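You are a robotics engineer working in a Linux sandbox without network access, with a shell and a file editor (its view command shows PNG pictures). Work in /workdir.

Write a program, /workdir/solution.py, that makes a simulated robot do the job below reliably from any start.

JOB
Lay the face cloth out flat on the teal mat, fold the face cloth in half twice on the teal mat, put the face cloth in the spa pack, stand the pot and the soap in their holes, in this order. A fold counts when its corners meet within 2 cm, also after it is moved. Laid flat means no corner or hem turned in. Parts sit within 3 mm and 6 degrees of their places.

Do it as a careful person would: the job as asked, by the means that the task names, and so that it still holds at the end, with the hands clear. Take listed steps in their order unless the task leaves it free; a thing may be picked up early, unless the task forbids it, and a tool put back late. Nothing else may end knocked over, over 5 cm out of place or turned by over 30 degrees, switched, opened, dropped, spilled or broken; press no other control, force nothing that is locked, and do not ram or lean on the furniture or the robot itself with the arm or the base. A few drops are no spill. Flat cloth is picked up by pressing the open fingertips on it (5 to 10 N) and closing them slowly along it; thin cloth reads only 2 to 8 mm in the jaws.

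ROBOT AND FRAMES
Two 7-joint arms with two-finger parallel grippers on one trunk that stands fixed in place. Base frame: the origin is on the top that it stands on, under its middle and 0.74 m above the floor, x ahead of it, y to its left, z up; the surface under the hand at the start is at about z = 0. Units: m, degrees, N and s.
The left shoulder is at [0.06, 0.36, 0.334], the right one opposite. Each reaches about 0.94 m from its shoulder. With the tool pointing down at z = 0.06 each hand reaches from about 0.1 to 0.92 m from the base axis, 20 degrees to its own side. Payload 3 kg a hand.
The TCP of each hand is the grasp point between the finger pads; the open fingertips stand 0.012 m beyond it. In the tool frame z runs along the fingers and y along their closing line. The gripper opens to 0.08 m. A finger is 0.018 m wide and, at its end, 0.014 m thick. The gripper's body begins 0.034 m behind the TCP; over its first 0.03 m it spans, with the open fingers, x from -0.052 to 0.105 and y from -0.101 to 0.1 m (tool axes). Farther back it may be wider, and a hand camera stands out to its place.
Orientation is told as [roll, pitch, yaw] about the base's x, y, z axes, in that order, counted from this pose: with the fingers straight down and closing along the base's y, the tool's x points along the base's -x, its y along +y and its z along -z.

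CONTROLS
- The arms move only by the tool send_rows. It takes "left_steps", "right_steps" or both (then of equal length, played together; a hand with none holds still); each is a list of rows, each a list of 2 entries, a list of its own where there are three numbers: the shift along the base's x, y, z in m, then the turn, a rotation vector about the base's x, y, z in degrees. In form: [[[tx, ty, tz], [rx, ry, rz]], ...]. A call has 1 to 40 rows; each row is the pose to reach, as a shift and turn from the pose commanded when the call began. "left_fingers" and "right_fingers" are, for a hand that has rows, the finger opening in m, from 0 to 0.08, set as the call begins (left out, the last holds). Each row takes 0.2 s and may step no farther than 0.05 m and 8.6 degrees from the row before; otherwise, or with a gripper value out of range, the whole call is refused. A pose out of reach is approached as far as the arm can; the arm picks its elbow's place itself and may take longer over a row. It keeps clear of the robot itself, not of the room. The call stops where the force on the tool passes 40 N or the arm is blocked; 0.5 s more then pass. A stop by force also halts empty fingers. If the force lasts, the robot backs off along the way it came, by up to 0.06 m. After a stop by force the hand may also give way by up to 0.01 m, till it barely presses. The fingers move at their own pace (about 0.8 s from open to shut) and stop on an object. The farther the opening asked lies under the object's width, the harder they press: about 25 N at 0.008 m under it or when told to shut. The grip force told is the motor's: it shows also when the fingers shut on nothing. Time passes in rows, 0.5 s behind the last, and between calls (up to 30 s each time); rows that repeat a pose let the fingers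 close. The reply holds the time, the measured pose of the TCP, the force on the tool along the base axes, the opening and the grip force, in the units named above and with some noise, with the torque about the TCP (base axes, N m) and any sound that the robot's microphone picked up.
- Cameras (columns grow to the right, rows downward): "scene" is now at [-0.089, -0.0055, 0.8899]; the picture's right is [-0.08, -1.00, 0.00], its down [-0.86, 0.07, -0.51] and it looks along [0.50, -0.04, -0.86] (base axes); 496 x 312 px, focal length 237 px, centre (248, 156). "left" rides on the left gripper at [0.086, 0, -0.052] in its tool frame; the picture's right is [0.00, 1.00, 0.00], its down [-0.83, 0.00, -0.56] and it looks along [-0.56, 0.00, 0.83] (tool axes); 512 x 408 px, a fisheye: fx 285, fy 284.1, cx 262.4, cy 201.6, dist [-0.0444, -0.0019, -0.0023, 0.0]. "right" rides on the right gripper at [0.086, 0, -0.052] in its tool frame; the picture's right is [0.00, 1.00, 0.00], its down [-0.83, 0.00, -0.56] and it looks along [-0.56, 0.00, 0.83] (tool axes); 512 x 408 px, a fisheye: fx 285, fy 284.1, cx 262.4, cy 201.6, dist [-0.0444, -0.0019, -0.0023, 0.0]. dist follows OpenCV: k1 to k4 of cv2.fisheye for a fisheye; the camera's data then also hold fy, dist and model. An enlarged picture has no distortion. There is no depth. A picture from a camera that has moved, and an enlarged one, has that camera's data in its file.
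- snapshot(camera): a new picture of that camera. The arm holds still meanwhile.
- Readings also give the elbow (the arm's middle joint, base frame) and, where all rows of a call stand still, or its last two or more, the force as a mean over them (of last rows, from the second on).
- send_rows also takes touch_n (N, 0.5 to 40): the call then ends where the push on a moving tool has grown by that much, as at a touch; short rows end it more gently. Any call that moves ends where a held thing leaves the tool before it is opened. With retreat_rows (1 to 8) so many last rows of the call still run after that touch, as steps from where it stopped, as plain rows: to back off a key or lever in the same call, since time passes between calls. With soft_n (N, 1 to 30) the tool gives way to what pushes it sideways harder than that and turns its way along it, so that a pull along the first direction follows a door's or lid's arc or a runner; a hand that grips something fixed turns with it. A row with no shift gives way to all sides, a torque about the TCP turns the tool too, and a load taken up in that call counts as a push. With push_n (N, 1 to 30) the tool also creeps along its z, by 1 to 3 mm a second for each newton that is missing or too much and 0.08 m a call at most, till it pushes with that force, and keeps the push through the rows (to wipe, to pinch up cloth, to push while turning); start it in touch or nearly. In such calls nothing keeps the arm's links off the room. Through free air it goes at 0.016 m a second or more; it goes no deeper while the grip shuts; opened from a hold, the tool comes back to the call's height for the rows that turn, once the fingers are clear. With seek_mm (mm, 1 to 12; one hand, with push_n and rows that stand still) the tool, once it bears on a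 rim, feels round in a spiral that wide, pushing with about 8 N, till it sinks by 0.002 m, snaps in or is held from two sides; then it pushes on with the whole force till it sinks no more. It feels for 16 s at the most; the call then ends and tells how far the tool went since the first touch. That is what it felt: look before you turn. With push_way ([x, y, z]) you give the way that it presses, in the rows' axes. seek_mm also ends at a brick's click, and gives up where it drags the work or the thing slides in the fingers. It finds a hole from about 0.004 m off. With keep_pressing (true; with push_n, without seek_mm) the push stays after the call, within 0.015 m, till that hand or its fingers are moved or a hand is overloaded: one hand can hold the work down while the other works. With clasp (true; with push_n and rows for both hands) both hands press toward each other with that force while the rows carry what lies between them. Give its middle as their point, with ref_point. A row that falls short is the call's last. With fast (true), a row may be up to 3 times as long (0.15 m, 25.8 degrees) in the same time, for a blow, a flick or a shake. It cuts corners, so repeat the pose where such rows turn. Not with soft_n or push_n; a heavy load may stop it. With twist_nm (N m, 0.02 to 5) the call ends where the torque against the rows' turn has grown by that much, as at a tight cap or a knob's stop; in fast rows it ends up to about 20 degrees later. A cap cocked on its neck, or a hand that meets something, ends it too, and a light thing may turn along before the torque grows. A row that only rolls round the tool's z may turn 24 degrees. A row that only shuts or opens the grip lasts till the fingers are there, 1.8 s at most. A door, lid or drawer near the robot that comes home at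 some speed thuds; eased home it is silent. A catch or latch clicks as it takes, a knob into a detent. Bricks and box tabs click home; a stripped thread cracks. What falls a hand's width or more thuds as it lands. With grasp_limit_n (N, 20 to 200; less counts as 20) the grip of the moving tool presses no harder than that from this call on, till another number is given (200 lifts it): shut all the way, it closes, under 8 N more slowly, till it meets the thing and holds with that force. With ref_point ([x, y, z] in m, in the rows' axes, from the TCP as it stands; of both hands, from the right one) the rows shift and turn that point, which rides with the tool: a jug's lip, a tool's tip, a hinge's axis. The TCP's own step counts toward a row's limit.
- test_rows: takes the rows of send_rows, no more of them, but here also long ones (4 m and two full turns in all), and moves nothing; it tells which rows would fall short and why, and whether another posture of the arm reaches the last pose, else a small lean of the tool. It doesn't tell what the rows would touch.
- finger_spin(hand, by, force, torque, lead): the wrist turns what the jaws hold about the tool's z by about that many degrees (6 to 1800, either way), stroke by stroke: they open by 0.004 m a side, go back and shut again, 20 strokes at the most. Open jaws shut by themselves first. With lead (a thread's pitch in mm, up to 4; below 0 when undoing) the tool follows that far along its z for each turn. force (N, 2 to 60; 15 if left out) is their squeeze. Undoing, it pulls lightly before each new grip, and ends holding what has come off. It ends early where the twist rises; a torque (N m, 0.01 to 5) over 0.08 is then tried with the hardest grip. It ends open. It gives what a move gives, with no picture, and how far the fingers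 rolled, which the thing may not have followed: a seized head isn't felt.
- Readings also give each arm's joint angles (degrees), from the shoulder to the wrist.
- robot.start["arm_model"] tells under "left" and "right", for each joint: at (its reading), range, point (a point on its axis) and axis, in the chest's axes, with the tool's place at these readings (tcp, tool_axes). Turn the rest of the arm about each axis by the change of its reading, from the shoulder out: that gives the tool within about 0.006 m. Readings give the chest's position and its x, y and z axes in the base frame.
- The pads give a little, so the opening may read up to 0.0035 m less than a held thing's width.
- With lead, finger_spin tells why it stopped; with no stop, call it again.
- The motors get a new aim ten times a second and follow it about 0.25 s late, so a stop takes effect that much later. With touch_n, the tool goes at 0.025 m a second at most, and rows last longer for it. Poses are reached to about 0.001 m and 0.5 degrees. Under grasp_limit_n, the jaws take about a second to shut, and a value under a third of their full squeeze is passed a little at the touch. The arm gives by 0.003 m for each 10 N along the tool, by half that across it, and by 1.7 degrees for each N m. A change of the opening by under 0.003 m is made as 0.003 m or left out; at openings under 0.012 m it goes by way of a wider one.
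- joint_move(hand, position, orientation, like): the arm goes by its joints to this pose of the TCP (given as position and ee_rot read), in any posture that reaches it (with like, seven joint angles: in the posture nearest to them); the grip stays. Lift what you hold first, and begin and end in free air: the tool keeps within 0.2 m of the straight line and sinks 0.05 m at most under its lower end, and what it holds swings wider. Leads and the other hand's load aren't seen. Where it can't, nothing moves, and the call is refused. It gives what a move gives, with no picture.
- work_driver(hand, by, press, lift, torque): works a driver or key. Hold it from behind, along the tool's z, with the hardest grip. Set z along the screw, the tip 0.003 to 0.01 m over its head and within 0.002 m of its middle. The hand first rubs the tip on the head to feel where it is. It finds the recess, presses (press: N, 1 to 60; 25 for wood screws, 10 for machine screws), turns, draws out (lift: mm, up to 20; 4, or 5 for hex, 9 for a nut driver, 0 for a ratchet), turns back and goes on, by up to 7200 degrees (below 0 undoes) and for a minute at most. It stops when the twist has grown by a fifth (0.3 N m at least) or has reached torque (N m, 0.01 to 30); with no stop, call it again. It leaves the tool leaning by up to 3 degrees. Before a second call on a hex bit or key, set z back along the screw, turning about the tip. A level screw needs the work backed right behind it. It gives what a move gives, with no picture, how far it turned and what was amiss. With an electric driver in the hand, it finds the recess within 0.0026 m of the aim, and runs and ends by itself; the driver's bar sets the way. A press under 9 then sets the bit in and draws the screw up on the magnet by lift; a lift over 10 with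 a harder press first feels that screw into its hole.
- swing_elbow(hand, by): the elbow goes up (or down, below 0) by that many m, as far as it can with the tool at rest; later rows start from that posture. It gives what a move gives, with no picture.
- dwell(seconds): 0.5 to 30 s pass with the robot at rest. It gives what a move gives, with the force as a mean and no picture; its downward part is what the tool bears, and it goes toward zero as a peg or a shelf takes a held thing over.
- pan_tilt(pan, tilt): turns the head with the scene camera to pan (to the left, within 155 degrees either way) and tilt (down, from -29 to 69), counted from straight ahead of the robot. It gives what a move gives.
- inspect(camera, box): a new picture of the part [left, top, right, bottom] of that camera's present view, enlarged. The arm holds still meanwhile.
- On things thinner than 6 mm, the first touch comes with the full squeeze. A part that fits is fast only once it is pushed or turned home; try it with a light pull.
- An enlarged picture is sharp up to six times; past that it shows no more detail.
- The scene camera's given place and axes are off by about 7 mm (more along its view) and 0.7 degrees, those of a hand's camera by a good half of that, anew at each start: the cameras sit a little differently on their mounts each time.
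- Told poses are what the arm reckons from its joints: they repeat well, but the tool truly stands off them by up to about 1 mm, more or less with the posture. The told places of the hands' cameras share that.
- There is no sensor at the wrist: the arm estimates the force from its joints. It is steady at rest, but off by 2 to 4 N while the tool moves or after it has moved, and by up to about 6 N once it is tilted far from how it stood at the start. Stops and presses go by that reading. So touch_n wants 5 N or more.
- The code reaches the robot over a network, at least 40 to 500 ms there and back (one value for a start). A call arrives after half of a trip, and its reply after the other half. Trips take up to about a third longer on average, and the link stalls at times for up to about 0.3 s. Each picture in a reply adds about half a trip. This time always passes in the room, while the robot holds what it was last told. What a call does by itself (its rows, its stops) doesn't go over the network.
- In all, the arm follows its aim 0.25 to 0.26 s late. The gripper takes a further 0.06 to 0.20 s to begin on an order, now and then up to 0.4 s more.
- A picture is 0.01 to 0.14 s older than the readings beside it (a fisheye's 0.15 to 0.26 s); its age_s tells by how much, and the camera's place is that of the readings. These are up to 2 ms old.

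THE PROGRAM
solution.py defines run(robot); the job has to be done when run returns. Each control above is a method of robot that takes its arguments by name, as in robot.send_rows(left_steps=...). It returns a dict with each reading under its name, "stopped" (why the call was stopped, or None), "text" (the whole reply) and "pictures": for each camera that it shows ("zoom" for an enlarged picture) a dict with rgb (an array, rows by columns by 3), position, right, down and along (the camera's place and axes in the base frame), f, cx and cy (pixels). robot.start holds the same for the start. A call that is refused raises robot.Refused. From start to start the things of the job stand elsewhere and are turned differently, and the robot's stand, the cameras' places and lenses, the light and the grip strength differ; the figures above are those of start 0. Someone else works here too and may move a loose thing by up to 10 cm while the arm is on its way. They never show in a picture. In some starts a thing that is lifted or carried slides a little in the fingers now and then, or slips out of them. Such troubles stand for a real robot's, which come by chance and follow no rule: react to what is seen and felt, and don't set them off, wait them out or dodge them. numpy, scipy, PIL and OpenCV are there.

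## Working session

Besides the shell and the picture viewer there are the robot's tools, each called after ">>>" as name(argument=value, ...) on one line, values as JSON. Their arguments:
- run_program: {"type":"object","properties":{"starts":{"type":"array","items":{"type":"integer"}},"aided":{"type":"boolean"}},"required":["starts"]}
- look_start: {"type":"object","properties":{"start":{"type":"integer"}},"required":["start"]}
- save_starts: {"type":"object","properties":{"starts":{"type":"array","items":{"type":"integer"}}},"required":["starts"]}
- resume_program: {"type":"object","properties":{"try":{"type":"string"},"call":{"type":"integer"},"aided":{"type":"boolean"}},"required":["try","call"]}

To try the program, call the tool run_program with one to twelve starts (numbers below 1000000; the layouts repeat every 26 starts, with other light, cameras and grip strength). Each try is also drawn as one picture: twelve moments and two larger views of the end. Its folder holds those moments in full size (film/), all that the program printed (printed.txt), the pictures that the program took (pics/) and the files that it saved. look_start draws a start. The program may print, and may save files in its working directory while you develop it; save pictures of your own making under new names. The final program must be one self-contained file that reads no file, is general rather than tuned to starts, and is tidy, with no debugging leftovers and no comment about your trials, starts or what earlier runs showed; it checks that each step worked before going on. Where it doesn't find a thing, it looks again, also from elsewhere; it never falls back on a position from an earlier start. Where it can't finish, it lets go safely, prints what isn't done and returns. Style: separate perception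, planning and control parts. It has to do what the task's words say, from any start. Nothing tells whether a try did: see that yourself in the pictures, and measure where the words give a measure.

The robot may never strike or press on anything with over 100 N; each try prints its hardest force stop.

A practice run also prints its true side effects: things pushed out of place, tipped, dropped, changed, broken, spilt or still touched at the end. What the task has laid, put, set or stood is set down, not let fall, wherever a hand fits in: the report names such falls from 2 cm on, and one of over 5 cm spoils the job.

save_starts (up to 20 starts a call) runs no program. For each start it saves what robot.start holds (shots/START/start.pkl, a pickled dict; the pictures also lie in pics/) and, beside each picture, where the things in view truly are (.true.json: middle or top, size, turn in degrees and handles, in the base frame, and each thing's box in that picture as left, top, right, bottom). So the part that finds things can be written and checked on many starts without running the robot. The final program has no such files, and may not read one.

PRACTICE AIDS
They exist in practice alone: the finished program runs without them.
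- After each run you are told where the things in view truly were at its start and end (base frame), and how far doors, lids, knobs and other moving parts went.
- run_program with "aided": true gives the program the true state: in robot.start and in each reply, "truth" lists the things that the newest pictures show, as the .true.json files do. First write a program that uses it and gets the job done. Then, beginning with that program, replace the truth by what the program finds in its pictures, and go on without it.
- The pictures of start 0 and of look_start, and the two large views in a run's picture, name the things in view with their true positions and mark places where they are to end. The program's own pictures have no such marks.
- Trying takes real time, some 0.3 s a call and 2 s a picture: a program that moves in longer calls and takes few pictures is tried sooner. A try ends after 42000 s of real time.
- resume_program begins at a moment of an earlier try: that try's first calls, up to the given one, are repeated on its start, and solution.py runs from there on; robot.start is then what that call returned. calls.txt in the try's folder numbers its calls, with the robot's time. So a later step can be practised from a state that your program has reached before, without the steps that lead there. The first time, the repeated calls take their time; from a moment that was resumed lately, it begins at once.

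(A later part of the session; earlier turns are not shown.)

>>> run_program(starts=[218,338,238,298,348,316,341,244,313,318,287,345], aided=true)

```text
start 218: the program ran to its end; ended at 826 s after 437 calls; force stops 0; side effects: none; picture: runs/045_start218/film.png
truly, at the start (base frame, m): face cloth middle [0.335, -0.284, 0.018], its own corners [[0.204, -0.298, 0.016], [0.357, -0.409, 0.007], [0.454, -0.292, 0.007], [0.309, -0.153, 0.011]], 40% lying open; teal mat top [0.5, -0.01, 0.0], turned 90.0 degrees; spa pack top [0.56, 0.305, 0.004], turned 86.0 degrees; spa pack middle [0.562, 0.343, 0.018], turned 86.0 degrees; night cream pot middle [0.395, 0.258, 0.016], turned 79.0 degrees; boxed soap middle [0.355, 0.358, 0.014], turned -21.0 degrees; face cloth tray middle [0.337, -0.284, 0.02], turned 54.0 degrees
truly, at the end (base frame, m): face cloth middle [0.496, 0.003, 0.003], its own corners [[0.35, -0.16, 0.004], [0.334, 0.136, 0.004], [0.634, 0.159, 0.003], [0.647, -0.141, 0.003]], 100% lying open; teal mat top [0.5, -0.01, 0.0], turned 90.0 degrees; spa pack top [0.56, 0.305, 0.004], turned 86.0 degrees; spa pack middle [0.562, 0.343, 0.018], turned 86.0 degrees; night cream pot middle [0.395, 0.258, 0.016], turned 79.0 degrees; boxed soap middle [0.355, 0.358, 0.014], turned -21.0 degrees; face cloth tray middle [0.337, -0.284, 0.02], turned 54.0 degrees
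Not done: lay out, fold and stow the cloth (out of time)
Not done: stand the pot in its hole
Not done: stand the soap in its hole

start 338: the program ran to its end; ended at 1026 s after 500 calls; force stops 0; side effects: none; picture: runs/045_start338/film.png
truly, at the start (base frame, m): face cloth middle [0.298, -0.378, 0.018], its own corners [[0.174, -0.421, 0.016], [0.349, -0.494, 0.007], [0.415, -0.358, 0.007], [0.242, -0.256, 0.011]], 40% lying open; teal mat top [0.5, -0.11, 0.0], turned 90.0 degrees; spa pack top [0.576, 0.206, 0.004], turned 85.0 degrees; spa pack middle [0.579, 0.244, 0.018], turned 85.0 degrees; night cream pot middle [0.403, 0.186, 0.016], turned 102.0 degrees; boxed soap middle [0.375, 0.302, 0.014], turned 14.0 degrees; face cloth tray middle [0.3, -0.377, 0.02], turned 67.0 degrees
truly, at the end (base frame, m): face cloth middle [0.566, 0.202, 0.019], its own corners [[0.634, 0.28, 0.01], [0.636, 0.276, 0.02], [0.629, 0.265, 0.026], [0.633, 0.27, 0.007]], 25% lying open; teal mat top [0.5, -0.11, 0.0], turned 90.0 degrees; spa pack top [0.575, 0.207, 0.004], turned 85.0 degrees; spa pack middle [0.578, 0.245, 0.018], turned 85.0 degrees; night cream pot middle [0.638, 0.343, 0.024], turned 136.0 degrees; boxed soap middle [0.551, 0.351, 0.022], turned 86.0 degrees; face cloth tray middle [0.304, -0.374, 0.02], turned 69.0 degrees

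start 238: the program ran to its end; ended at 1036 s after 615 calls; force stops 1, the hardest at 40 N; side effects: none; picture: runs/045_start238/film.png
truly, at the start (base frame, m): face cloth middle [0.322, -0.268, 0.018], its own corners [[0.191, -0.284, 0.016], [0.346, -0.393, 0.007], [0.441, -0.274, 0.007], [0.294, -0.137, 0.011]], 40% lying open; teal mat top [0.5, -0.01, 0.0], turned 90.0 degrees; spa pack top [0.575, 0.305, 0.004], turned 89.0 degrees; spa pack middle [0.576, 0.343, 0.018], turned 89.0 degrees; night cream pot middle [0.41, 0.259, 0.016], turned 104.0 degrees; boxed soap middle [0.379, 0.374, 0.014], turned -87.0 degrees; face cloth tray middle [0.324, -0.268, 0.02], turned 55.0 degrees
truly, at the end (base frame, m): face cloth middle [0.576, 0.306, 0.018], its own corners [[0.63, 0.22, 0.013], [0.634, 0.223, 0.021], [0.613, 0.222, 0.029], [0.628, 0.22, 0.008]], 26% lying open; teal mat top [0.5, -0.01, 0.0], turned 90.0 degrees; spa pack top [0.577, 0.307, 0.004], turned 89.0 degrees; spa pack middle [0.577, 0.345, 0.018], turned 89.0 degrees; night cream pot middle [0.632, 0.446, 0.024], turned 101.0 degrees; boxed soap middle [0.545, 0.448, 0.022], turned -91.0 degrees; face cloth tray middle [0.33, -0.268, 0.02], turned 56.0 degrees
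Not done: the cloth is in the pack, but its corners are not seen to meet within 2 cm

start 298: the program ran to its end; ended at 917 s after 473 calls; force stops 0; side effects: none; picture: runs/045_start298/film.png
truly, at the start (base frame, m): face cloth middle [0.36, -0.246, 0.018], its own corners [[0.232, -0.279, 0.016], [0.4, -0.366, 0.007], [0.478, -0.236, 0.007], [0.314, -0.12, 0.011]], 40% lying open; teal mat top [0.5, -0.01, 0.0], turned 90.0 degrees; spa pack top [0.584, 0.301, 0.004], turned 94.0 degrees; spa pack middle [0.581, 0.339, 0.018], turned 94.0 degrees; night cream pot middle [0.381, 0.289, 0.016], turned 117.0 degrees; boxed soap middle [0.33, 0.363, 0.014], turned 68.0 degrees; face cloth tray middle [0.361, -0.245, 0.02], turned 63.0 degrees
truly, at the end (base frame, m): face cloth middle [0.59, 0.299, 0.018], its own corners [[0.656, 0.215, 0.018], [0.666, 0.233, 0.02], [0.653, 0.235, 0.028], [0.659, 0.23, 0.007]], 26% lying open; teal mat top [0.5, -0.01, 0.0], turned 90.0 degrees; spa pack top [0.583, 0.301, 0.004], turned 94.0 degrees; spa pack middle [0.58, 0.338, 0.018], turned 94.0 degrees; night cream pot middle [0.624, 0.445, 0.024], turned 117.0 degrees; boxed soap middle [0.539, 0.438, 0.022], turned 95.0 degrees; face cloth tray middle [0.366, -0.245, 0.02], turned 63.0 degrees
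Not done: the cloth is in the pack, but its corners are not seen to meet within 2 cm

start 348: the program ran to its end; ended at 840 s after 430 calls; force stops 0; side effects: none; picture: runs/045_start348/film.png
truly, at the start (base frame, m): face cloth middle [0.335, -0.284, 0.018], its own corners [[0.204, -0.298, 0.016], [0.357, -0.409, 0.007], [0.454, -0.292, 0.007], [0.309, -0.153, 0.011]], 40% lying open; teal mat top [0.5, -0.01, 0.0], turned 90.0 degrees; spa pack top [0.56, 0.305, 0.004], turned 86.0 degrees; spa pack middle [0.562, 0.343, 0.018], turned 86.0 degrees; night cream pot middle [0.395, 0.258, 0.016], turned 79.0 degrees; boxed soap middle [0.355, 0.358, 0.014], turned -21.0 degrees; face cloth tray middle [0.337, -0.284, 0.02], turned 54.0 degrees
truly, at the end (base frame, m): face cloth middle [0.494, -0.007, 0.003], its own corners [[0.642, -0.17, 0.004], [0.343, -0.148, 0.004], [0.353, 0.146, 0.003], [0.645, 0.132, 0.005]], 100% lying open; teal mat top [0.5, -0.01, 0.0], turned 90.0 degrees; spa pack top [0.56, 0.305, 0.004], turned 86.0 degrees; spa pack middle [0.562, 0.343, 0.018], turned 86.0 degrees; night cream pot middle [0.395, 0.258, 0.016], turned 79.0 degrees; boxed soap middle [0.355, 0.358, 0.014], turned -21.0 degrees; face cloth tray middle [0.341, -0.283, 0.02], turned 54.0 degrees
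Not done: lay out, fold and stow the cloth (out of time)
Not done: stand the pot in its hole
Not done: stand the soap in its hole

start 316: the program ran to its end; ended at 835 s after 449 calls; force stops 0; side effects: none; picture: runs/045_start316/film.png
truly, at the start (base frame, m): face cloth middle [0.322, -0.268, 0.018], its own corners [[0.191, -0.284, 0.016], [0.346, -0.393, 0.007], [0.441, -0.274, 0.007], [0.294, -0.137, 0.011]], 40% lying open; teal mat top [0.5, -0.01, 0.0], turned 90.0 degrees; spa pack top [0.575, 0.305, 0.004], turned 89.0 degrees; spa pack middle [0.576, 0.343, 0.018], turned 89.0 degrees; night cream pot middle [0.41, 0.259, 0.016], turned 104.0 degrees; boxed soap middle [0.379, 0.374, 0.014], turned -87.0 degrees
truly, at the end (base frame, m): face cloth middle [0.508, -0.002, 0.003], its own corners [[0.668, 0.145, 0.003], [0.658, -0.15, 0.003], [0.36, -0.147, 0.006], [0.37, 0.154, 0.003]], 100% lying open; teal mat top [0.5, -0.01, 0.0], turned 90.0 degrees; spa pack top [0.575, 0.305, 0.004], turned 89.0 degrees; spa pack middle [0.576, 0.343, 0.018], turned 89.0 degrees; night cream pot middle [0.41, 0.259, 0.016], turned 104.0 degrees; boxed soap middle [0.379, 0.374, 0.014], turned -87.0 degrees; face cloth tray middle [0.329, -0.271, 0.02], turned 55.0 degrees
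Not done: lay out, fold and stow the cloth (out of time)
Not done: stand the pot in its hole
Not done: stand the soap in its hole

start 341: the program ran to its end; ended at 823 s after 452 calls; force stops 0; side effects: none; picture: runs/045_start341/film.png
truly, at the start (base frame, m): face cloth middle [0.413, -0.247, 0.018], its own corners [[0.392, -0.378, 0.016], [0.54, -0.259, 0.007], [0.452, -0.136, 0.007], [0.28, -0.239, 0.011]], 40% lying open; teal mat top [0.5, -0.01, 0.0], turned 90.0 degrees; spa pack top [0.577, 0.306, 0.004], turned 87.0 degrees; spa pack middle [0.579, 0.344, 0.018], turned 87.0 degrees; night cream pot middle [0.401, 0.279, 0.016], turned 80.0 degrees; boxed soap middle [0.369, 0.351, 0.014], turned 114.0 degrees; face cloth tray middle [0.413, -0.246, 0.02], turned 129.0 degrees
truly, at the end (base frame, m): face cloth middle [0.575, 0.299, 0.019], its own corners [[0.623, 0.386, 0.012], [0.621, 0.368, 0.007], [0.612, 0.388, 0.024], [0.623, 0.39, 0.02]], 26% lying open; teal mat top [0.5, -0.01, 0.0], turned 90.0 degrees; spa pack top [0.577, 0.306, 0.004], turned 87.0 degrees; spa pack middle [0.579, 0.344, 0.018], turned 87.0 degrees; night cream pot middle [0.637, 0.445, 0.024], turned 79.0 degrees; boxed soap middle [0.548, 0.448, 0.022], turned 88.0 degrees; face cloth tray middle [0.405, -0.25, 0.02], turned 129.0 degrees
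Not done: the cloth is in the pack, but its corners are not seen to meet within 2 cm

start 244: the program ran to its end; ended at 422 s after 253 calls; force stops 0; side effects: none; picture: runs/045_start244/film.png
truly, at the start (base frame, m): face cloth middle [0.335, -0.284, 0.018], its own corners [[0.204, -0.298, 0.016], [0.357, -0.409, 0.007], [0.454, -0.292, 0.007], [0.309, -0.153, 0.011]], 40% lying open; teal mat top [0.5, -0.01, 0.0], turned 90.0 degrees; spa pack top [0.56, 0.305, 0.004], turned 86.0 degrees; spa pack middle [0.562, 0.343, 0.018], turned 86.0 degrees; night cream pot middle [0.395, 0.258, 0.016], turned 79.0 degrees; boxed soap middle [0.355, 0.358, 0.014], turned -21.0 degrees
truly, at the end (base frame, m): face cloth middle [0.564, 0.3, 0.019], its own corners [[0.629, 0.384, 0.011], [0.636, 0.37, 0.019], [0.622, 0.37, 0.026], [0.631, 0.377, 0.007]], 27% lying open; teal mat top [0.5, -0.01, 0.0], turned 90.0 degrees; spa pack top [0.56, 0.305, 0.004], turned 86.0 degrees; spa pack middle [0.563, 0.343, 0.018], turned 86.0 degrees; night cream pot middle [0.622, 0.441, 0.024], turned -70.0 degrees; boxed soap middle [0.535, 0.447, 0.022], turned -94.0 degrees; face cloth tray middle [0.34, -0.286, 0.02], turned 54.0 degrees

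start 313: the program ran to its end; ended at 835 s after 513 calls; force stops 1, the hardest at 40 N; side effects: none; picture: runs/045_start313/film.png
truly, at the start (base frame, m): face cloth middle [0.292, -0.282, 0.018], its own corners [[0.208, -0.384, 0.016], [0.396, -0.355, 0.007], [0.381, -0.204, 0.007], [0.181, -0.207, 0.011]], 40% lying open; teal mat top [0.5, -0.01, 0.0], turned 90.0 degrees; spa pack top [0.567, 0.307, 0.004], turned 90.0 degrees; spa pack middle [0.567, 0.345, 0.018], turned 90.0 degrees; night cream pot middle [0.375, 0.287, 0.016], turned 88.0 degrees; boxed soap middle [0.387, 0.362, 0.014], turned 117.0 degrees
truly, at the end (base frame, m): face cloth middle [0.565, 0.312, 0.02], its own corners [[0.628, 0.241, 0.011], [0.613, 0.238, 0.007], [0.619, 0.225, 0.02], [0.63, 0.231, 0.015]], 26% lying open; teal mat top [0.5, -0.01, 0.0], turned 90.0 degrees; spa pack top [0.569, 0.306, 0.004], turned 90.0 degrees; spa pack middle [0.569, 0.344, 0.018], turned 90.0 degrees; night cream pot middle [0.622, 0.447, 0.024], turned 88.0 degrees; boxed soap middle [0.534, 0.446, 0.022], turned 90.0 degrees; face cloth tray middle [0.295, -0.3, 0.02], turned 98.0 degrees

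start 318: the program ran to its end; ended at 640 s after 398 calls; force stops 0; side effects: none; picture: runs/045_start318/film.png
truly, at the start (base frame, m): face cloth middle [0.281, -0.318, 0.018], its own corners [[0.19, -0.414, 0.016], [0.379, -0.398, 0.007], [0.375, -0.247, 0.007], [0.175, -0.237, 0.011]], 40% lying open; teal mat top [0.5, -0.01, 0.0], turned 90.0 degrees; spa pack top [0.559, 0.308, 0.004], turned 80.0 degrees; spa pack middle [0.565, 0.345, 0.018], turned 80.0 degrees; night cream pot middle [0.371, 0.248, 0.016], turned 94.0 degrees; boxed soap middle [0.33, 0.356, 0.014], turned 54.0 degrees; face cloth tray middle [0.281, -0.317, 0.02], turned 95.0 degrees
truly, at the end (base frame, m): face cloth middle [0.543, 0.307, 0.021], its own corners [[0.596, 0.392, 0.01], [0.599, 0.374, 0.007], [0.589, 0.382, 0.025], [0.606, 0.379, 0.017]], 24% lying open; teal mat top [0.5, -0.01, 0.0], turned 90.0 degrees; spa pack top [0.559, 0.308, 0.004], turned 80.0 degrees; spa pack middle [0.565, 0.345, 0.018], turned 80.0 degrees; night cream pot middle [0.635, 0.438, 0.024], turned 92.0 degrees; boxed soap middle [0.549, 0.453, 0.022], turned 80.0 degrees; face cloth tray middle [0.282, -0.316, 0.02], turned 95.0 degrees

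start 287: the program ran to its end; ended at 436 s after 279 calls; force stops 0; side effects: none; picture: runs/045_start287/film.png
truly, at the start (base frame, m): face cloth middle [0.292, -0.282, 0.018], its own corners [[0.208, -0.384, 0.016], [0.396, -0.355, 0.007], [0.381, -0.204, 0.007], [0.181, -0.207, 0.011]], 40% lying open; teal mat top [0.5, -0.01, 0.0], turned 90.0 degrees; spa pack top [0.567, 0.307, 0.004], turned 90.0 degrees; spa pack middle [0.567, 0.345, 0.018], turned 90.0 degrees; night cream pot middle [0.375, 0.287, 0.016], turned 88.0 degrees; boxed soap middle [0.387, 0.362, 0.014], turned 117.0 degrees; face cloth tray middle [0.292, -0.28, 0.02], turned 99.0 degrees
truly, at the end (base frame, m): face cloth middle [0.573, 0.302, 0.018], its own corners [[0.637, 0.387, 0.011], [0.643, 0.376, 0.022], [0.629, 0.372, 0.026], [0.637, 0.382, 0.007]], 26% lying open; teal mat top [0.5, -0.01, 0.0], turned 90.0 degrees; spa pack top [0.568, 0.307, 0.004], turned 90.0 degrees; spa pack middle [0.568, 0.345, 0.018], turned 90.0 degrees; night cream pot middle [0.621, 0.447, 0.024], turned -105.0 degrees; boxed soap middle [0.532, 0.448, 0.022], turned 90.0 degrees; face cloth tray middle [0.297, -0.302, 0.02], turned 99.0 degrees

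start 345: the program ran to its end; ended at 757 s after 382 calls; force stops 0; side effects: none; picture: runs/045_start345/film.png
truly, at the start (base frame, m): face cloth middle [0.47, -0.232, 0.018], its own corners [[0.422, -0.355, 0.016], [0.591, -0.27, 0.007], [0.53, -0.131, 0.007], [0.341, -0.196, 0.011]], 40% lying open; teal mat top [0.5, -0.01, 0.0], turned 90.0 degrees; spa pack top [0.579, 0.299, 0.004], turned 91.0 degrees; spa pack middle [0.578, 0.337, 0.018], turned 91.0 degrees; night cream pot middle [0.414, 0.274, 0.016], turned 92.0 degrees; boxed soap middle [0.361, 0.355, 0.014], turned 111.0 degrees; face cloth tray middle [0.47, -0.231, 0.02], turned 117.0 degrees
truly, at the end (base frame, m): face cloth middle [0.578, 0.291, 0.019], its own corners [[0.627, 0.383, 0.011], [0.637, 0.371, 0.022], [0.62, 0.371, 0.025], [0.635, 0.376, 0.007]], 26% lying open; teal mat top [0.5, -0.01, 0.0], turned 90.0 degrees; spa pack top [0.575, 0.286, 0.004], turned 91.0 degrees; spa pack middle [0.574, 0.324, 0.018], turned 91.0 degrees; night cream pot middle [0.625, 0.431, 0.03], turned 104.0 degrees; boxed soap middle [0.361, 0.355, 0.014], turned 111.0 degrees; face cloth tray middle [0.467, -0.233, 0.02], turned 117.0 degrees
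Not done: stand the pot in its hole (the pot has moved)
Not done: stand the soap in its hole
```

```bash
cd /workdir && grep -n -A200 "RES ACCEPTED" runs/045_start345/log.txt | cut -c1-220
```

```text
62: 183  400.7 RES ACCEPTED TRUE [578, 337] 91.0 tilt 0 foot 0.0
63- 183  400.7 SETBACK the pot does not sit in its hole
64- 186  408.0 pack [578.0, 336.7] 91.0 z0.0 TRUE [578, 337] 91.0 tilt 0 foot 0.0
65- 193  417.1 soap [360.7, 355.0] -68.9 z2.0 TRUE [361, 355] 111.0 tilt 0 foot 0.0
66- 200  427.1 pot [414.2, 274.6] -45.0 z0.7 TRUE [414, 274] 92.0 tilt 0 foot 0.0
67- 203  433.5 hole [579.0, 336.7] 91.0 z0.0  TRUE [578, 337] 91.0 tilt 0 foot 0.0
68- 204  433.5 >> pick
69- 211  446.0 felt False 27.1 torque [-0.17, -0.06, 0.05]
70- 214  450.0 held [-0.6  1.2] tcp [414.7, 274.5, 27.2, -88.9] TRUE [415, 274] 92.0 tilt 0 foot 0.0
71- 214  450.0 >> insert
72- 215  456.0 carried l w29.4 g0
73- 217  457.5 held None tcp [629.0, 441.3, 73.3, -88.9] TRUE [628, 445] 104.0 tilt 32 foot 0.006
74- 218  459.0    TXT send_rows stopped in row 1 (left hand): the held thing left the tool; the commanded pose is now the measured one
75- 218  459.0 SETBACK stopped in row 1 (left hand): the held thing left the tool; the commanded pose is now the measured one
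76- 221  464.6 pack [578.3, 336.6] 91.1 z0.0 TRUE [578, 337] 91.0 tilt 0 foot 0.0
77- 227  473.6 soap [360.9, 355.5] -69.2 z3.1 TRUE [361, 355] 111.0 tilt 0 foot 0.0
78- 237  487.7 pot [627.8, 452.3] 0.0 z14.7 TRUE [628, 445] 104.0 tilt 32 foot 0.006
79- 240  494.3 hole [578.3, 336.6] 91.1 z0.0 same TRUE [578, 337] 91.0 tilt 0 foot 0.0
80- 241  494.3 >> pick
81- 247  506.4 SETBACK the pot has moved
82- 250  512.8 pack [578.1, 336.7] 91.1 z0.0 TRUE [578, 337] 91.0 tilt 0 foot 0.0
83- 256  521.9 soap [360.8, 355.6] -68.9 z3.1 TRUE [361, 355] 111.0 tilt 0 foot 0.0
84- 262  531.4 pot [627.6, 452.5] 0.0 z14.6 TRUE [628, 445] 104.0 tilt 32 foot 0.006
85- 265  537.5 hole [578.1, 336.7] 91.1 z0.0 same TRUE [578, 337] 91.0 tilt 0 foot 0.0
86- 266  537.5 >> pick
87- 272  550.1 SETBACK the pot has moved
88- 275  556.6 pack [578.0, 336.8] 91.0 z0.0 TRUE [578, 337] 91.0 tilt 0 foot 0.0
89- 281  565.9 soap [360.8, 355.7] -69.1 z3.4 TRUE [361, 355] 111.0 tilt 0 foot 0.0
90- 287  574.5 pot [627.8, 452.5] 0.0 z14.5 TRUE [628, 445] 104.0 tilt 32 foot 0.006
91- 290  580.5 hole [578.0, 336.8] 91.0 z0.0 same TRUE [578, 337] 91.0 tilt 0 foot 0.0
92- 291  580.5 >> pick
93- 297  593.4 SETBACK the pot has moved
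94- 300  599.8 pack [578.2, 336.6] 91.1 z0.0 TRUE [578, 337] 91.0 tilt 0 foot 0.0
95- 306  609.1 soap [360.8, 355.4] -69.0 z3.1 TRUE [361, 355] 111.0 tilt 0 foot 0.0
96- 312  619.0 pot [627.8, 452.4] 0.0 z14.9 TRUE [628, 445] 104.0 tilt 32 foot 0.006
97- 315  625.8 hole [578.2, 336.6] 91.1 z0.0 same TRUE [578, 337] 91.0 tilt 0 foot 0.0
98- 316  625.8    TXT test_rows left hand would fall short: row 5, 6, 7 (row 5: joint 2, 7 at its end (1 is at the shoulder); short by 0.004 m and 39.0 degrees; another posture of the arm reaches the la
99- 317  625.8 >> pick
100- 324  636.9 felt False 42.5 torque [-0.09, -0.05, 0.08]
101- 327  640.8 held None tcp [629.1, 451.7, 42.2, -88.6] TRUE [629, 444] 104.0 tilt 32 foot 0.006
102- 327  640.8 >> insert
103- 328  643.0 carried l w33.3 g18
104- 330  644.5 held None tcp [627.3, 440.2, 73.6, -89.1] TRUE [627, 433] 104.0 tilt 32 foot 0.037
105- 332  648.2 felt True 50.3 torque [-0.18, -0.04, 0.09]
106- 333  656.1    TXT send_rows the left tool went since the first touch: [-0.0039, -0.0034, -0.0083]
107- 333  656.1    TXT send_rows stopped in row 3 (left hand): it sank and bears again, or is held from two sides; the commanded pose is now the measured one
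108- 334  657.6 felt True 41.5 torque [-0.07, -0.06, 0.04]
109- 335  660.3 rubbed
110- 336  661.7 felt True 41.1 torque [0.0, -0.12, 0.11]
111- 338  664.6 >> is_seated
112- 343  672.9 felt True 60.1 torque [0.01, -0.1, 0.1]
113- 344  674.2 RES seated pot False TRUE [625, 431] 104.0 tilt 35 foot 0.007 [ 2.8 -0.3]
114- 347  679.8 pack [574.4, 323.8] 90.7 z0.0 TRUE [574, 324] 91.0 tilt 0 foot 0.0
115- 353  689.2 soap [360.8, 355.6] -69.1 z3.6 TRUE [361, 355] 111.0 tilt 0 foot 0.0
116- 359  697.5 pot [624.4, 439.2] 0.0 z14.5 TRUE [625, 431] 104.0 tilt 31 foot 0.006
117- 362  703.5 hole [574.4, 323.8] 90.7 z0.0 same TRUE [574, 324] 91.0 tilt 0 foot 0.0
118- 363  703.5 >> pick
119- 369  716.3 SETBACK the pot has moved
120- 369  716.3 PRINT Not done: stand the pot in its hole (the pot has moved) Not done: stand the soap in its hole
121- 369  716.3 >> restore_tray
122- 373  726.1 tray [513.3, -322.2] 117.0 z0.0 False TRUE [510, -324] 117.0 tilt 0 foot 0.0
123- 381  752.6 tray [469.4, -230.7] 117.0 z0.0 False TRUE [467, -233] 117.0 tilt 0 foot 0.0
124- 382  757.0 END real 1526 s
```

```bash
cd /workdir && for d in runs/045_start*; do echo == $d; grep -E "RES flat|STR final|LAY |GAP|ACCEPTED|SETBACK|RES seated|ERR" $d/log.txt | grep -v "does not sit in its hole" | sed -E 's/ at \[[^]]*\] -?[0-9.]+ z0.0//; s/ +/ /g' | cut -c1-140; done
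```

```text
== runs/045_start218
 113 207.8 SETBACK the fingers lost their hold
 164 314.4 SETBACK stopped in row 3 (left hand): the held thing left the tool; the commanded pose is now the measured one
 327 611.0 RES flat TRUE open 1.00 top 9 sides [299, 296, 300, 300] mid [491, 1]
 339 634.0 STR final 2103 top 17 side -1 bottom [64, 52] moving [-6, 7] still [-6, 8]
 339 634.0 SETBACK the corners do not meet after the first fold
 424 789.8 ERROR Traceback (most recent call last):
== runs/045_start238
 74 129.1 RES flat TRUE open 1.00 top 7 sides [301, 297, 296, 301] mid [498, -5]
 86 152.4 STR final 3012 top 18 side 1 bottom [68, 0] moving [4, 6] still [-1, 7]
 96 178.2 LAY mat top 52 at [62, 77] x [0, 0, 9, 7] u [-6, 0, -33, -77] z [5, 10, 47, 30] S 77
 103 192.9 LAY mat top 38 at [67, 71] x [0, 0, -1, 8] u [-6, 0, 8, -6] z [3, 8, 13, 19] S 17
 119 206.5 GAP 17.7 heights [16.0, 20.5, 20.5]
 125 218.1 LAY mat top 38 at [67, 72] x [0, 0, -1, 8] u [-6, 0, 8, -6] z [3, 8, 13, 19] S 17
 140 256.9 LAY pack top 53 at [76, 50] x [-5, 0, -3, 4] u [-4, 0, 12, -9] z [7, 12, 16, 23] S 22
 156 270.2 GAP 23.3 heights [9.2, 15.8, 23.0]
 156 270.2 SETBACK the corners do not meet in the pack
 221 391.6 RES flat TRUE open 1.00 top 8 sides [301, 301, 294, 298] mid [513, -13]
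 233 416.0 STR final 2103 top 17 side -1 bottom [70, -2] moving [3, 7] still [-6, 7]
 243 442.8 LAY mat top 38 at [70, 78] x [-6, 0, 0, 9] u [-6, 0, -6, -21] z [3, 9, 16, 19] S 22
 260 464.9 GAP 23.4 heights [7.5, 21.2]
 268 485.3 LAY mat top 38 at [70, 78] x [-6, 0, 0, 9] u [-6, 0, -6, -21] z [3, 9, 16, 20] S 22
 285 504.4 GAP 23.4 heights [7.2, 17.2]
 293 524.0 LAY mat top 38 at [70, 79] x [-6, 0, 0, 9] u [-6, 0, -6, -21] z [3, 9, 16, 20] S 22
 310 543.9 GAP 23.5 heights [7.2, 20.7]
 310 543.9 SETBACK the corners do not meet after the second fold
 387 683.0 RES flat TRUE open 1.00 top 9 sides [296, 296, 302, 300] mid [489, -5]
 399 705.2 STR final 2103 top 18 side -1 bottom [66, 3] moving [-1, 9] still [-3, 10]
 409 732.5 LAY mat top 32 at [68, 76] x [-3, 0, 4, 7] u [-9, 0, 0, -14] z [3, 8, 15, 22] S 16
 426 752.5 GAP 14.9 heights [14.8, 20.2]
 433 767.8 LAY mat top 32 at [68, 76] x [-3, 0, 4, 7] u [-9, 0, 0, -14] z [3, 8, 15, 22] S 16
 448 803.6 LAY pack top 41 at [75, 67] x [0, 0, -4, 2] u [-2, 0, 2, -18] z [8, 13, 21, 30] S 21
 464 816.5 GAP inf heights [5.0, 11.5, 17.8]
 464 816.5 RES ACCEPTED TRUE [576, 343] 89.0 tilt 0 foot 0.0
 464 816.5 ERROR NoneType: None
 508 872.8 RES seated pot True TRUE [630, 444] 101.0 tilt 0 foot 0.008 [-1.4 -0.6]
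 532 900.9 SETBACK stopped in row 1 (left hand): the force on the tool passed its limit at 40 N (the readings are from after the stop); the 
 560 942.1 SETBACK stopped in row 4 (left hand): the held thing left the tool; the commanded pose is now the measured one
 561 943.5 SETBACK the fingers lost their hold
 602 1003.9 RES seated soap True TRUE [545, 448] -91.0 tilt 0 foot 0.008 [-0.9 -2.2]
== runs/045_start244
 76 139.3 RES flat TRUE open 1.00 top 7 sides [296, 297, 300, 300] mid [491, 1]
 88 161.3 STR final 3012 top 18 side 1 bottom [66, 5] moving [-2, 8] still [-3, 12]
 98 190.2 LAY mat top 56 at [69, 76] x [-3, 0, 4, -3] u [-9, 0, 0, -80] z [3, 7, 22, 42] S 80
 105 204.6 LAY mat top 36 at [67, 77] x [-3, 0, 4, 5] u [-9, 0, 0, -12] z [3, 7, 16, 22] S 13
 121 217.2 GAP 13.8 heights [7.2, 17.8]
 127 228.2 LAY mat top 36 at [68, 76] x [-3, 0, 4, 5] u [-9, 0, 0, -12] z [3, 7, 16, 22] S 13
 142 267.2 LAY pack top 40 at [83, 69] x [-7, 0, -14, -15] u [1, 0, 5, -8] z [7, 12, 19, 26] S 17
 158 282.1 GAP 17.1 heights [3.0, 9.2, 17.0]
 158 282.1 RES ACCEPTED TRUE [562, 343] 86.0 tilt 0 foot 0.0
 202 339.3 RES seated pot True TRUE [621, 441] -70.0 tilt 0 foot 0.008 [-1.4 -0.4]
 240 388.8 RES seated soap True TRUE [535, 447] -94.0 tilt 0 foot 0.008 [-1.5 -0.8]
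== runs/045_start287
 77 142.1 RES flat TRUE open 1.00 top 7 sides [298, 298, 300, 300] mid [494, -4]
 89 164.6 STR final 3012 top 18 side 1 bottom [68, 1] moving [-5, 6] still [4, 8]
 99 192.0 LAY mat top 62 at [72, 74] x [3, 0, 1, -4] u [-8, 0, 4, -79] z [3, 6, 18, 31] S 83
 106 206.7 LAY mat top 33 at [70, 74] x [3, 0, 1, 0] u [-8, 0, 5, -9] z [3, 6, 16, 21] S 14
 122 220.7 GAP 13.9 heights [3.5, 10.5, 17.2]
 128 231.9 LAY mat top 33 at [70, 74] x [3, 0, 1, 0] u [-8, 0, 5, -9] z [3, 6, 16, 21] S 14
 143 270.2 LAY pack top 40 at [82, 70] x [-5, 0, -11, -14] u [0, 0, 5, -9] z [7, 11, 22, 26] S 17
 159 282.8 GAP 17.9 heights [2.5, 10.8, 16.8]
 159 282.8 RES ACCEPTED TRUE [567, 345] 90.0 tilt 0 foot 0.0
 191 319.8 SETBACK stopped in row 19 (left hand): the held thing left the tool; the commanded pose is now the measured one
 240 388.1 RES seated pot True TRUE [620, 447] -105.0 tilt 0 foot 0.008 [-1.3 -1.4]
 278 433.9 RES seated soap True TRUE [532, 448] 90.0 tilt 0 foot 0.008 [-0.3 -0. ]
== runs/045_start298
 74 148.7 RES flat TRUE open 1.00 top 8 sides [297, 297, 302, 302] mid [499, -6]
 86 172.5 STR final 3012 top 16 side 1 bottom [66, 1] moving [-3, 7] still [-6, 9]
 96 201.2 LAY mat top 61 at [70, 78] x [-7, 0, 3, 1] u [-7, 0, 1, -77] z [3, 7, 18, 36] S 78
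 103 217.3 LAY mat top 35 at [70, 75] x [-7, 0, 3, 4] u [-7, 0, 1, -11] z [3, 7, 15, 21] S 13
 119 233.4 GAP 13.4 heights [17.0]
 125 246.2 LAY mat top 35 at [68, 78] x [-7, 0, 3, 4] u [-7, 0, 1, -11] z [3, 7, 15, 21] S 13
 140 287.4 LAY pack top 43 at [78, 66] x [-18, 0, -4, 0] u [-2, 0, 4, -14] z [7, 7, 18, 23] S 21
 156 303.5 GAP inf heights [5.8, 14.5, 17.0]
 156 303.5 SETBACK the corners do not meet in the pack
 226 444.0 SETBACK the fingers lost their hold
 262 524.6 SETBACK a pose is out of reach
 300 604.0 RES flat TRUE open 1.00 top 14 sides [300, 297, 294, 292] mid [484, -5]
 309 626.6 SETBACK a pose is out of reach
 312 633.7 SETBACK a pose is out of reach
 317 643.0 STR final 2103 top 21 side -1 bottom [65, 5] moving [-2, 14] still [-6, 14]
 327 670.8 LAY mat top 35 at [80, 73] x [-7, 0, -7, -11] u [-9, 0, 3, -10] z [3, 14, 17, 24] S 15
 343 687.5 GAP 16.8 heights [12.5, 16.2]
 349 700.5 LAY mat top 35 at [79, 75] x [-7, 0, -7, -10] u [-9, 0, 3, -11] z [3, 14, 17, 24] S 15
 364 743.1 LAY pack top 38 at [84, 64] x [-14, 0, -17, -20] u [4, 0, 10, -2] z [7, 18, 20, 28] S 20
 380 760.5 GAP 21.5 heights [2.3, 12.5, 13.2]
 380 760.5 RES ACCEPTED TRUE [581, 339] 94.0 tilt 0 foot 0.0
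 380 760.5 ERROR NoneType: None
 424 826.5 RES seated pot True TRUE [623, 444] 117.0 tilt 0 foot 0.008 [-0.6 1.3]
 460 881.9 RES seated soap True TRUE [539, 438] 95.0 tilt 0 foot 0.008 [-0.7 -2.1]
== runs/045_start313
 99 173.9 RES flat TRUE open 1.00 top 8 sides [300, 297, 294, 301] mid [511, 11]
 111 195.4 STR final 3012 top 17 side 1 bottom [66, -2] moving [-4, 1] still [-9, 1]
 121 220.5 LAY mat top 36 at [75, 66] x [-9, 0, -2, -1] u [0, 0, 13, -5] z [3, 5, 15, 21] S 18
 138 237.3 GAP 21.8 heights [9.5, 18.0]
 146 256.8 LAY mat top 36 at [75, 66] x [-9, 0, -2, -1] u [-1, 0, 13, -5] z [3, 5, 15, 20] S 18
 163 273.6 GAP 21.8 heights [9.2, 16.2]
 171 291.9 LAY mat top 36 at [75, 66] x [-9, 0, -3, -1] u [0, 0, 13, -5] z [3, 5, 15, 20] S 18
 188 309.3 GAP 21.6 heights [9.8, 16.5]
 188 309.3 SETBACK the corners do not meet after the second fold
 353 608.6 RES flat TRUE open 1.00 top 9 sides [302, 302, 293, 296] mid [508, 8]
 365 630.6 STR final 2301 top 17 side -1 bottom [70, 9] moving [-3, 17] still [17, 19]
 375 655.6 LAY mat top 39 at [52, 78] x [16, 0, 14, 18] u [-17, 0, -1, -7] z [5, 6, 9, 15] S 23
 392 674.8 GAP 20.0 heights [5.5, 13.2, 18.0]
 399 688.5 LAY mat top 39 at [50, 78] x [16, 0, 14, 18] u [-17, 0, -1, -6] z [5, 6, 9, 15] S 23
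 414 722.0 LAY pack top 51 at [60, 58] x [4, 0, 10, 17] u [-15, 0, 4, -8] z [7, 11, 15, 20] S 19
 430 733.9 GAP 18.9 heights [13.2, 20.2]
 430 733.9 RES ACCEPTED TRUE [567, 345] 90.0 tilt 0 foot 0.0
 474 783.8 RES seated pot True TRUE [620, 448] 88.0 tilt 0 foot 0.008 [-0.3 -1.4]
 512 832.0 RES seated soap True TRUE [533, 446] 90.0 tilt 0 foot 0.008 [-1.3 -0. ]
== runs/045_start316
 74 135.5 RES flat TRUE open 1.00 top 8 sides [294, 294, 303, 302] mid [489, 6]
 88 166.3 STR final 3012 top 17 side 1 bottom [65, 4] moving [-4, 10] still [-4, 10]
 98 193.0 LAY mat top 31 at [71, 77] x [-5, 0, 3, 3] u [-9, 0, 2, -10] z [3, 7, 16, 22] S 14
 114 206.7 GAP 12.3 heights [17.2]
 120 218.6 LAY mat top 31 at [71, 76] x [-5, 0, 3, 3] u [-9, 0, 2, -10] z [3, 7, 16, 22] S 14
 135 258.0 LAY pack top 46 at [82, 61] x [-11, 0, -6, -8] u [7, 0, 4, -11] z [9, 11, 20, 26] S 18
 151 271.7 GAP 18.9 heights [5.8, 9.8]
 151 271.7 SETBACK the corners do not meet in the pack
 252 467.4 RES flat TRUE open 1.00 top 8 sides [297, 300, 299, 294] mid [509, 13]
 264 491.7 STR final 3012 top 19 side 1 bottom [68, 7] moving [-2, 15] still [15, 17]
 274 524.4 LAY mat top 32 at [60, 82] x [13, 0, 15, 16] u [-17, 0, -8, -12] z [3, 4, 10, 15] S 21
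 290 538.4 GAP 22.0 heights [8.0, 13.8, 19.5]
 297 551.9 LAY mat top 32 at [58, 82] x [14, 0, 15, 16] u [-16, 0, -7, -11] z [3, 4, 10, 15] S 21
 313 565.5 GAP 21.7 heights [7.2, 13.8, 21.0]
 320 579.0 LAY mat top 32 at [58, 83] x [14, 0, 15, 17] u [-16, 0, -7, -11] z [3, 4, 10, 15] S 21
 336 593.0 GAP 22.2 heights [8.0, 14.5, 20.2]
 336 593.0 SETBACK the corners do not meet after the second fold
 436 799.1 ERROR Traceback (most recent call last):
== runs/045_start318
 67 113.3 RES flat TRUE open 1.00 top 7 sides [299, 296, 298, 301] mid [497, -9]
 79 135.3 STR final 3012 top 16 side 1 bottom [64, 0] moving [-9, 2] still [-12, 3]
 89 160.9 LAY mat top 36 at [75, 70] x [-11, 0, -1, -5] u [-2, 0, 11, -6] z [3, 4, 15, 21] S 17
 105 174.9 GAP 18.6 heights [10.2, 18.0]
 112 188.6 LAY mat top 36 at [77, 69] x [-11, 0, -1, -5] u [-2, 0, 11, -6] z [3, 4, 15, 21] S 17
 128 201.8 GAP 18.6 heights [9.8, 18.3]
 135 214.8 LAY mat top 36 at [75, 70] x [-11, 0, -1, -5] u [-2, 0, 11, -6] z [3, 4, 15, 21] S 17
 151 230.1 GAP 18.4 heights [9.8, 20.5]
 157 241.7 LAY mat top 36 at [77, 69] x [-11, 0, -1, -5] u [-2, 0, 11, -6] z [3, 4, 15, 21] S 17
 172 285.6 LAY pack top 45 at [85, 55] x [-20, 0, -16, -18] u [10, 0, 21, 3] z [7, 7, 17, 24] S 27
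 188 298.6 GAP 27.0 heights [13.8, 14.5]
 188 298.6 SETBACK the corners do not meet in the pack
 240 395.9 RES flat TRUE open 1.00 top 8 sides [296, 298, 301, 301] mid [503, -12]
 252 419.6 STR final 1032 top 16 side 1 bottom [67, 0] moving [-3, 4] still [-8, 7]
 262 445.2 LAY mat top 35 at [73, 74] x [-7, 0, -2, -4] u [-7, 0, 2, -12] z [3, 9, 15, 23] S 14
 279 465.6 GAP 13.9 heights [8.5, 14.5]
 286 480.7 LAY mat top 35 at [75, 73] x [-7, 0, -2, -4] u [-7, 0, 2, -12] z [3, 9, 15, 23] S 14
 301 517.0 LAY pack top 54 at [84, 54] x [-18, 0, -13, -10] u [1, 0, 9, -7] z [7, 10, 17, 25] S 18
 317 530.8 GAP 17.5 heights [8.2, 14.5]
 317 530.8 RES ACCEPTED TRUE [565, 345] 80.0 tilt 0 foot 0.0
 361 588.4 RES seated pot True TRUE [635, 438] 93.0 tilt 0 foot 0.008 [ 0.4 -1.2]
 397 637.6 RES seated soap True TRUE [549, 454] 80.0 tilt 0 foot 0.008 [ 1.3 -1.3]
== runs/045_start338
 79 171.6 RES flat TRUE open 1.00 top 8 sides [299, 297, 298, 301] mid [500, -104]
 91 199.4 STR final 3012 top 18 side 1 bottom [66, 2] moving [-2, 5] still [-1, 8]
 101 230.4 LAY mat top 61 at [71, 72] x [-1, 0, 1, -5] u [-7, 0, 7, -73] z [3, 8, 20, 38] S 80
 108 248.1 LAY mat top 35 at [70, 72] x [-1, 0, 0, 1] u [-7, 0, 7, -6] z [3, 8, 15, 21] S 14
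 124 267.7 GAP 16.3 heights [8.2, 15.8]
 130 282.5 LAY mat top 35 at [71, 70] x [-1, 0, 0, 1] u [-7, 0, 7, -6] z [3, 8, 15, 21] S 14
 145 326.1 LAY pack top 44 at [82, 54] x [-5, 0, -12, -9] u [-5, 0, 18, 3] z [7, 12, 16, 24] S 25
 161 347.4 GAP inf heights [8.0, 13.8, 19.3]
 161 347.4 SETBACK the corners do not meet in the pack
 227 496.2 RES flat TRUE open 1.00 top 7 sides [296, 299, 301, 299] mid [507, -112]
 239 525.6 STR final 3012 top 16 side 1 bottom [66, 2] moving [-6, 7] still [-3, 9]
 249 556.1 LAY mat top 61 at [72, 78] x [-3, 0, -1, -8] u [-8, 0, 0, -83] z [3, 8, 17, 36] S 83
 256 574.1 LAY mat top 36 at [74, 78] x [-4, 0, -2, -4] u [-8, 0, -1, -12] z [3, 7, 17, 22] S 13
 273 601.4 GAP 13.7 heights [11.0]
 280 618.7 LAY mat top 36 at [77, 75] x [-5, 0, -2, -5] u [-8, 0, -1, -12] z [3, 7, 17, 22] S 13
 295 660.2 LAY pack top 41 at [76, 68] x [-11, 0, -4, -15] u [-1, 0, 2, -5] z [7, 10, 20, 26] S 16
 311 679.6 GAP 16.7 heights [10.5, 16.2]
 311 679.6 RES ACCEPTED TRUE [579, 244] 85.0 tilt 0 foot 0.0
 338 723.0 SETBACK the pot has moved
 383 804.2 RES seated pot True TRUE [640, 342] 136.0 tilt 0 foot 0.008 [-0.4 -0.6]
 407 843.1 SETBACK stopped in row 4 (left hand): the held thing left the tool; the commanded pose is now the measured one
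 408 846.8 SETBACK the fingers lost their hold
 439 899.4 SETBACK stopped in row 8 (left hand): the held thing left the tool; the commanded pose is now the measured one
 440 903.3 SETBACK the fingers lost their hold
 487 986.5 RES seated soap True TRUE [551, 351] 86.0 tilt 0 foot 0.008 [-0.1 0.1]
== runs/045_start341
 80 161.7 RES flat TRUE open 1.00 top 8 sides [299, 297, 295, 300] mid [490, -7]
 92 185.4 STR final 3012 top 16 side 1 bottom [66, 0] moving [-5, 3] still [-6, 6]
 102 213.1 LAY mat top 35 at [72, 72] x [-6, 0, 3, 2] u [-4, 0, 8, -7] z [3, 7, 16, 21] S 15
 118 229.2 GAP 14.7 heights [15.8]
 124 242.1 LAY mat top 35 at [71, 72] x [-6, 0, 3, 2] u [-4, 0, 8, -7] z [3, 7, 16, 21] S 15
 139 281.3 LAY pack top 43 at [82, 54] x [-17, 0, -7, -6] u [4, 0, 19, 1] z [7, 8, 19, 24] S 20
 155 296.8 GAP inf heights [4.5, 4.8, 6.8, 14.8]
 155 296.8 SETBACK the corners do not meet in the pack
 284 546.5 RES flat TRUE open 1.00 top 8 sides [301, 300, 294, 294] mid [512, 1]
 296 570.2 STR final 1032 top 16 side 1 bottom [67, 4] moving [-5, 10] still [-6, 10]
 306 596.2 LAY mat top 35 at [69, 77] x [-7, 0, 5, 3] u [-10, 0, 1, -9] z [3, 10, 18, 21] S 16
 322 611.0 GAP 9.7 heights [15.8]
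 328 623.0 LAY mat top 35 at [68, 77] x [-7, 0, 5, 3] u [-10, 0, 1, -9] z [3, 10, 18, 21] S 16
 343 663.0 LAY pack top 47 at [74, 59] x [-17, 0, 4, 5] u [-6, 0, 0, -10] z [7, 12, 20, 24] S 22
 359 679.0 GAP inf heights [15.3]
 359 679.0 RES ACCEPTED TRUE [579, 344] 87.0 tilt 0 foot 0.0
 359 679.0 ERROR NoneType: None
 403 739.5 RES seated pot True TRUE [636, 445] 79.0 tilt 0 foot 0.008 [ 0.5 -0. ]
 439 788.7 RES seated soap True TRUE [548, 448] 88.0 tilt 0 foot 0.008 [-1.1 0.4]
== runs/045_start345
 108 242.1 RES flat TRUE open 1.00 top 8 sides [297, 297, 301, 302] mid [496, -4]
 120 270.0 STR final 3012 top 19 side 1 bottom [68, 2] moving [-1, 10] still [3, 11]
 130 301.7 LAY mat top 36 at [68, 76] x [3, 0, 1, 6] u [-9, 0, 5, -9] z [3, 6, 16, 20] S 15
 146 320.9 GAP 16.0 heights [4.8, 10.0, 16.0]
 152 335.2 LAY mat top 36 at [68, 76] x [3, 0, 1, 6] u [-9, 0, 5, -9] z [3, 6, 16, 20] S 15
 167 380.0 LAY pack top 47 at [83, 64] x [-8, 0, -13, -10] u [5, 0, 7, -9] z [7, 11, 22, 25] S 17
 183 400.7 GAP 17.0 heights [2.5, 10.2, 17.8]
 183 400.7 RES ACCEPTED TRUE [578, 337] 91.0 tilt 0 foot 0.0
 218 459.0 SETBACK stopped in row 1 (left hand): the held thing left the tool; the commanded pose is now the measured one
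 247 506.4 SETBACK the pot has moved
 272 550.1 SETBACK the pot has moved
 297 593.4 SETBACK the pot has moved
 344 674.2 RES seated pot False TRUE [625, 431] 104.0 tilt 35 foot 0.007 [ 2.8 -0.3]
 369 716.3 SETBACK the pot has moved
== runs/045_start348
 107 207.2 RES flat TRUE open 1.00 top 10 sides [295, 296, 300, 299] mid [493, -6]
 119 232.2 STR final 3012 top 17 side 1 bottom [66, 5] moving [-9, 9] still [-5, 11]
 129 262.1 LAY mat top 35 at [71, 76] x [-6, 0, 1, -3] u [-10, 0, 2, -8] z [3, 7, 14, 21] S 14
 145 279.8 GAP 10.8 heights [6.8, 17.8]
 151 293.9 LAY mat top 35 at [70, 76] x [-6, 0, 1, -3] u [-10, 0, 2, -8] z [3, 7, 14, 21] S 14
 166 336.4 LAY pack top 39 at [80, 68] x [-17, 0, -6, -10] u [1, 0, 4, -11] z [8, 7, 18, 25] S 17
 182 353.2 GAP inf heights [2.5, 6.8, 18.0]
 182 353.2 SETBACK the corners do not meet in the pack
 248 490.6 RES flat TRUE open 1.00 top 7 sides [303, 300, 296, 296] mid [499, 0]
 260 515.5 STR final 2301 top 19 side -1 bottom [69, 1] moving [5, 6] still [-3, 5]
 270 545.1 LAY mat top 49 at [73, 73] x [-3, 0, -7, -4] u [-4, 0, 7, -19] z [3, 8, 19, 23] S 25
 286 561.6 GAP 26.7 heights [9.2, 18.5]
 293 576.9 LAY mat top 49 at [73, 73] x [-3, 0, -7, -4] u [-4, 0, 6, -19] z [3, 8, 19, 23] S 25
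 309 594.4 GAP 26.5 heights [8.2, 18.5]
 316 610.7 LAY mat top 49 at [73, 73] x [-3, 0, -7, -4] u [-4, 0, 7, -19] z [3, 8, 19, 23] S 25
 332 627.2 GAP 26.7 heights [9.5, 19.3]
 332 627.2 SETBACK the corners do not meet after the second fold
 417 802.7 ERROR Traceback (most recent call last):
```

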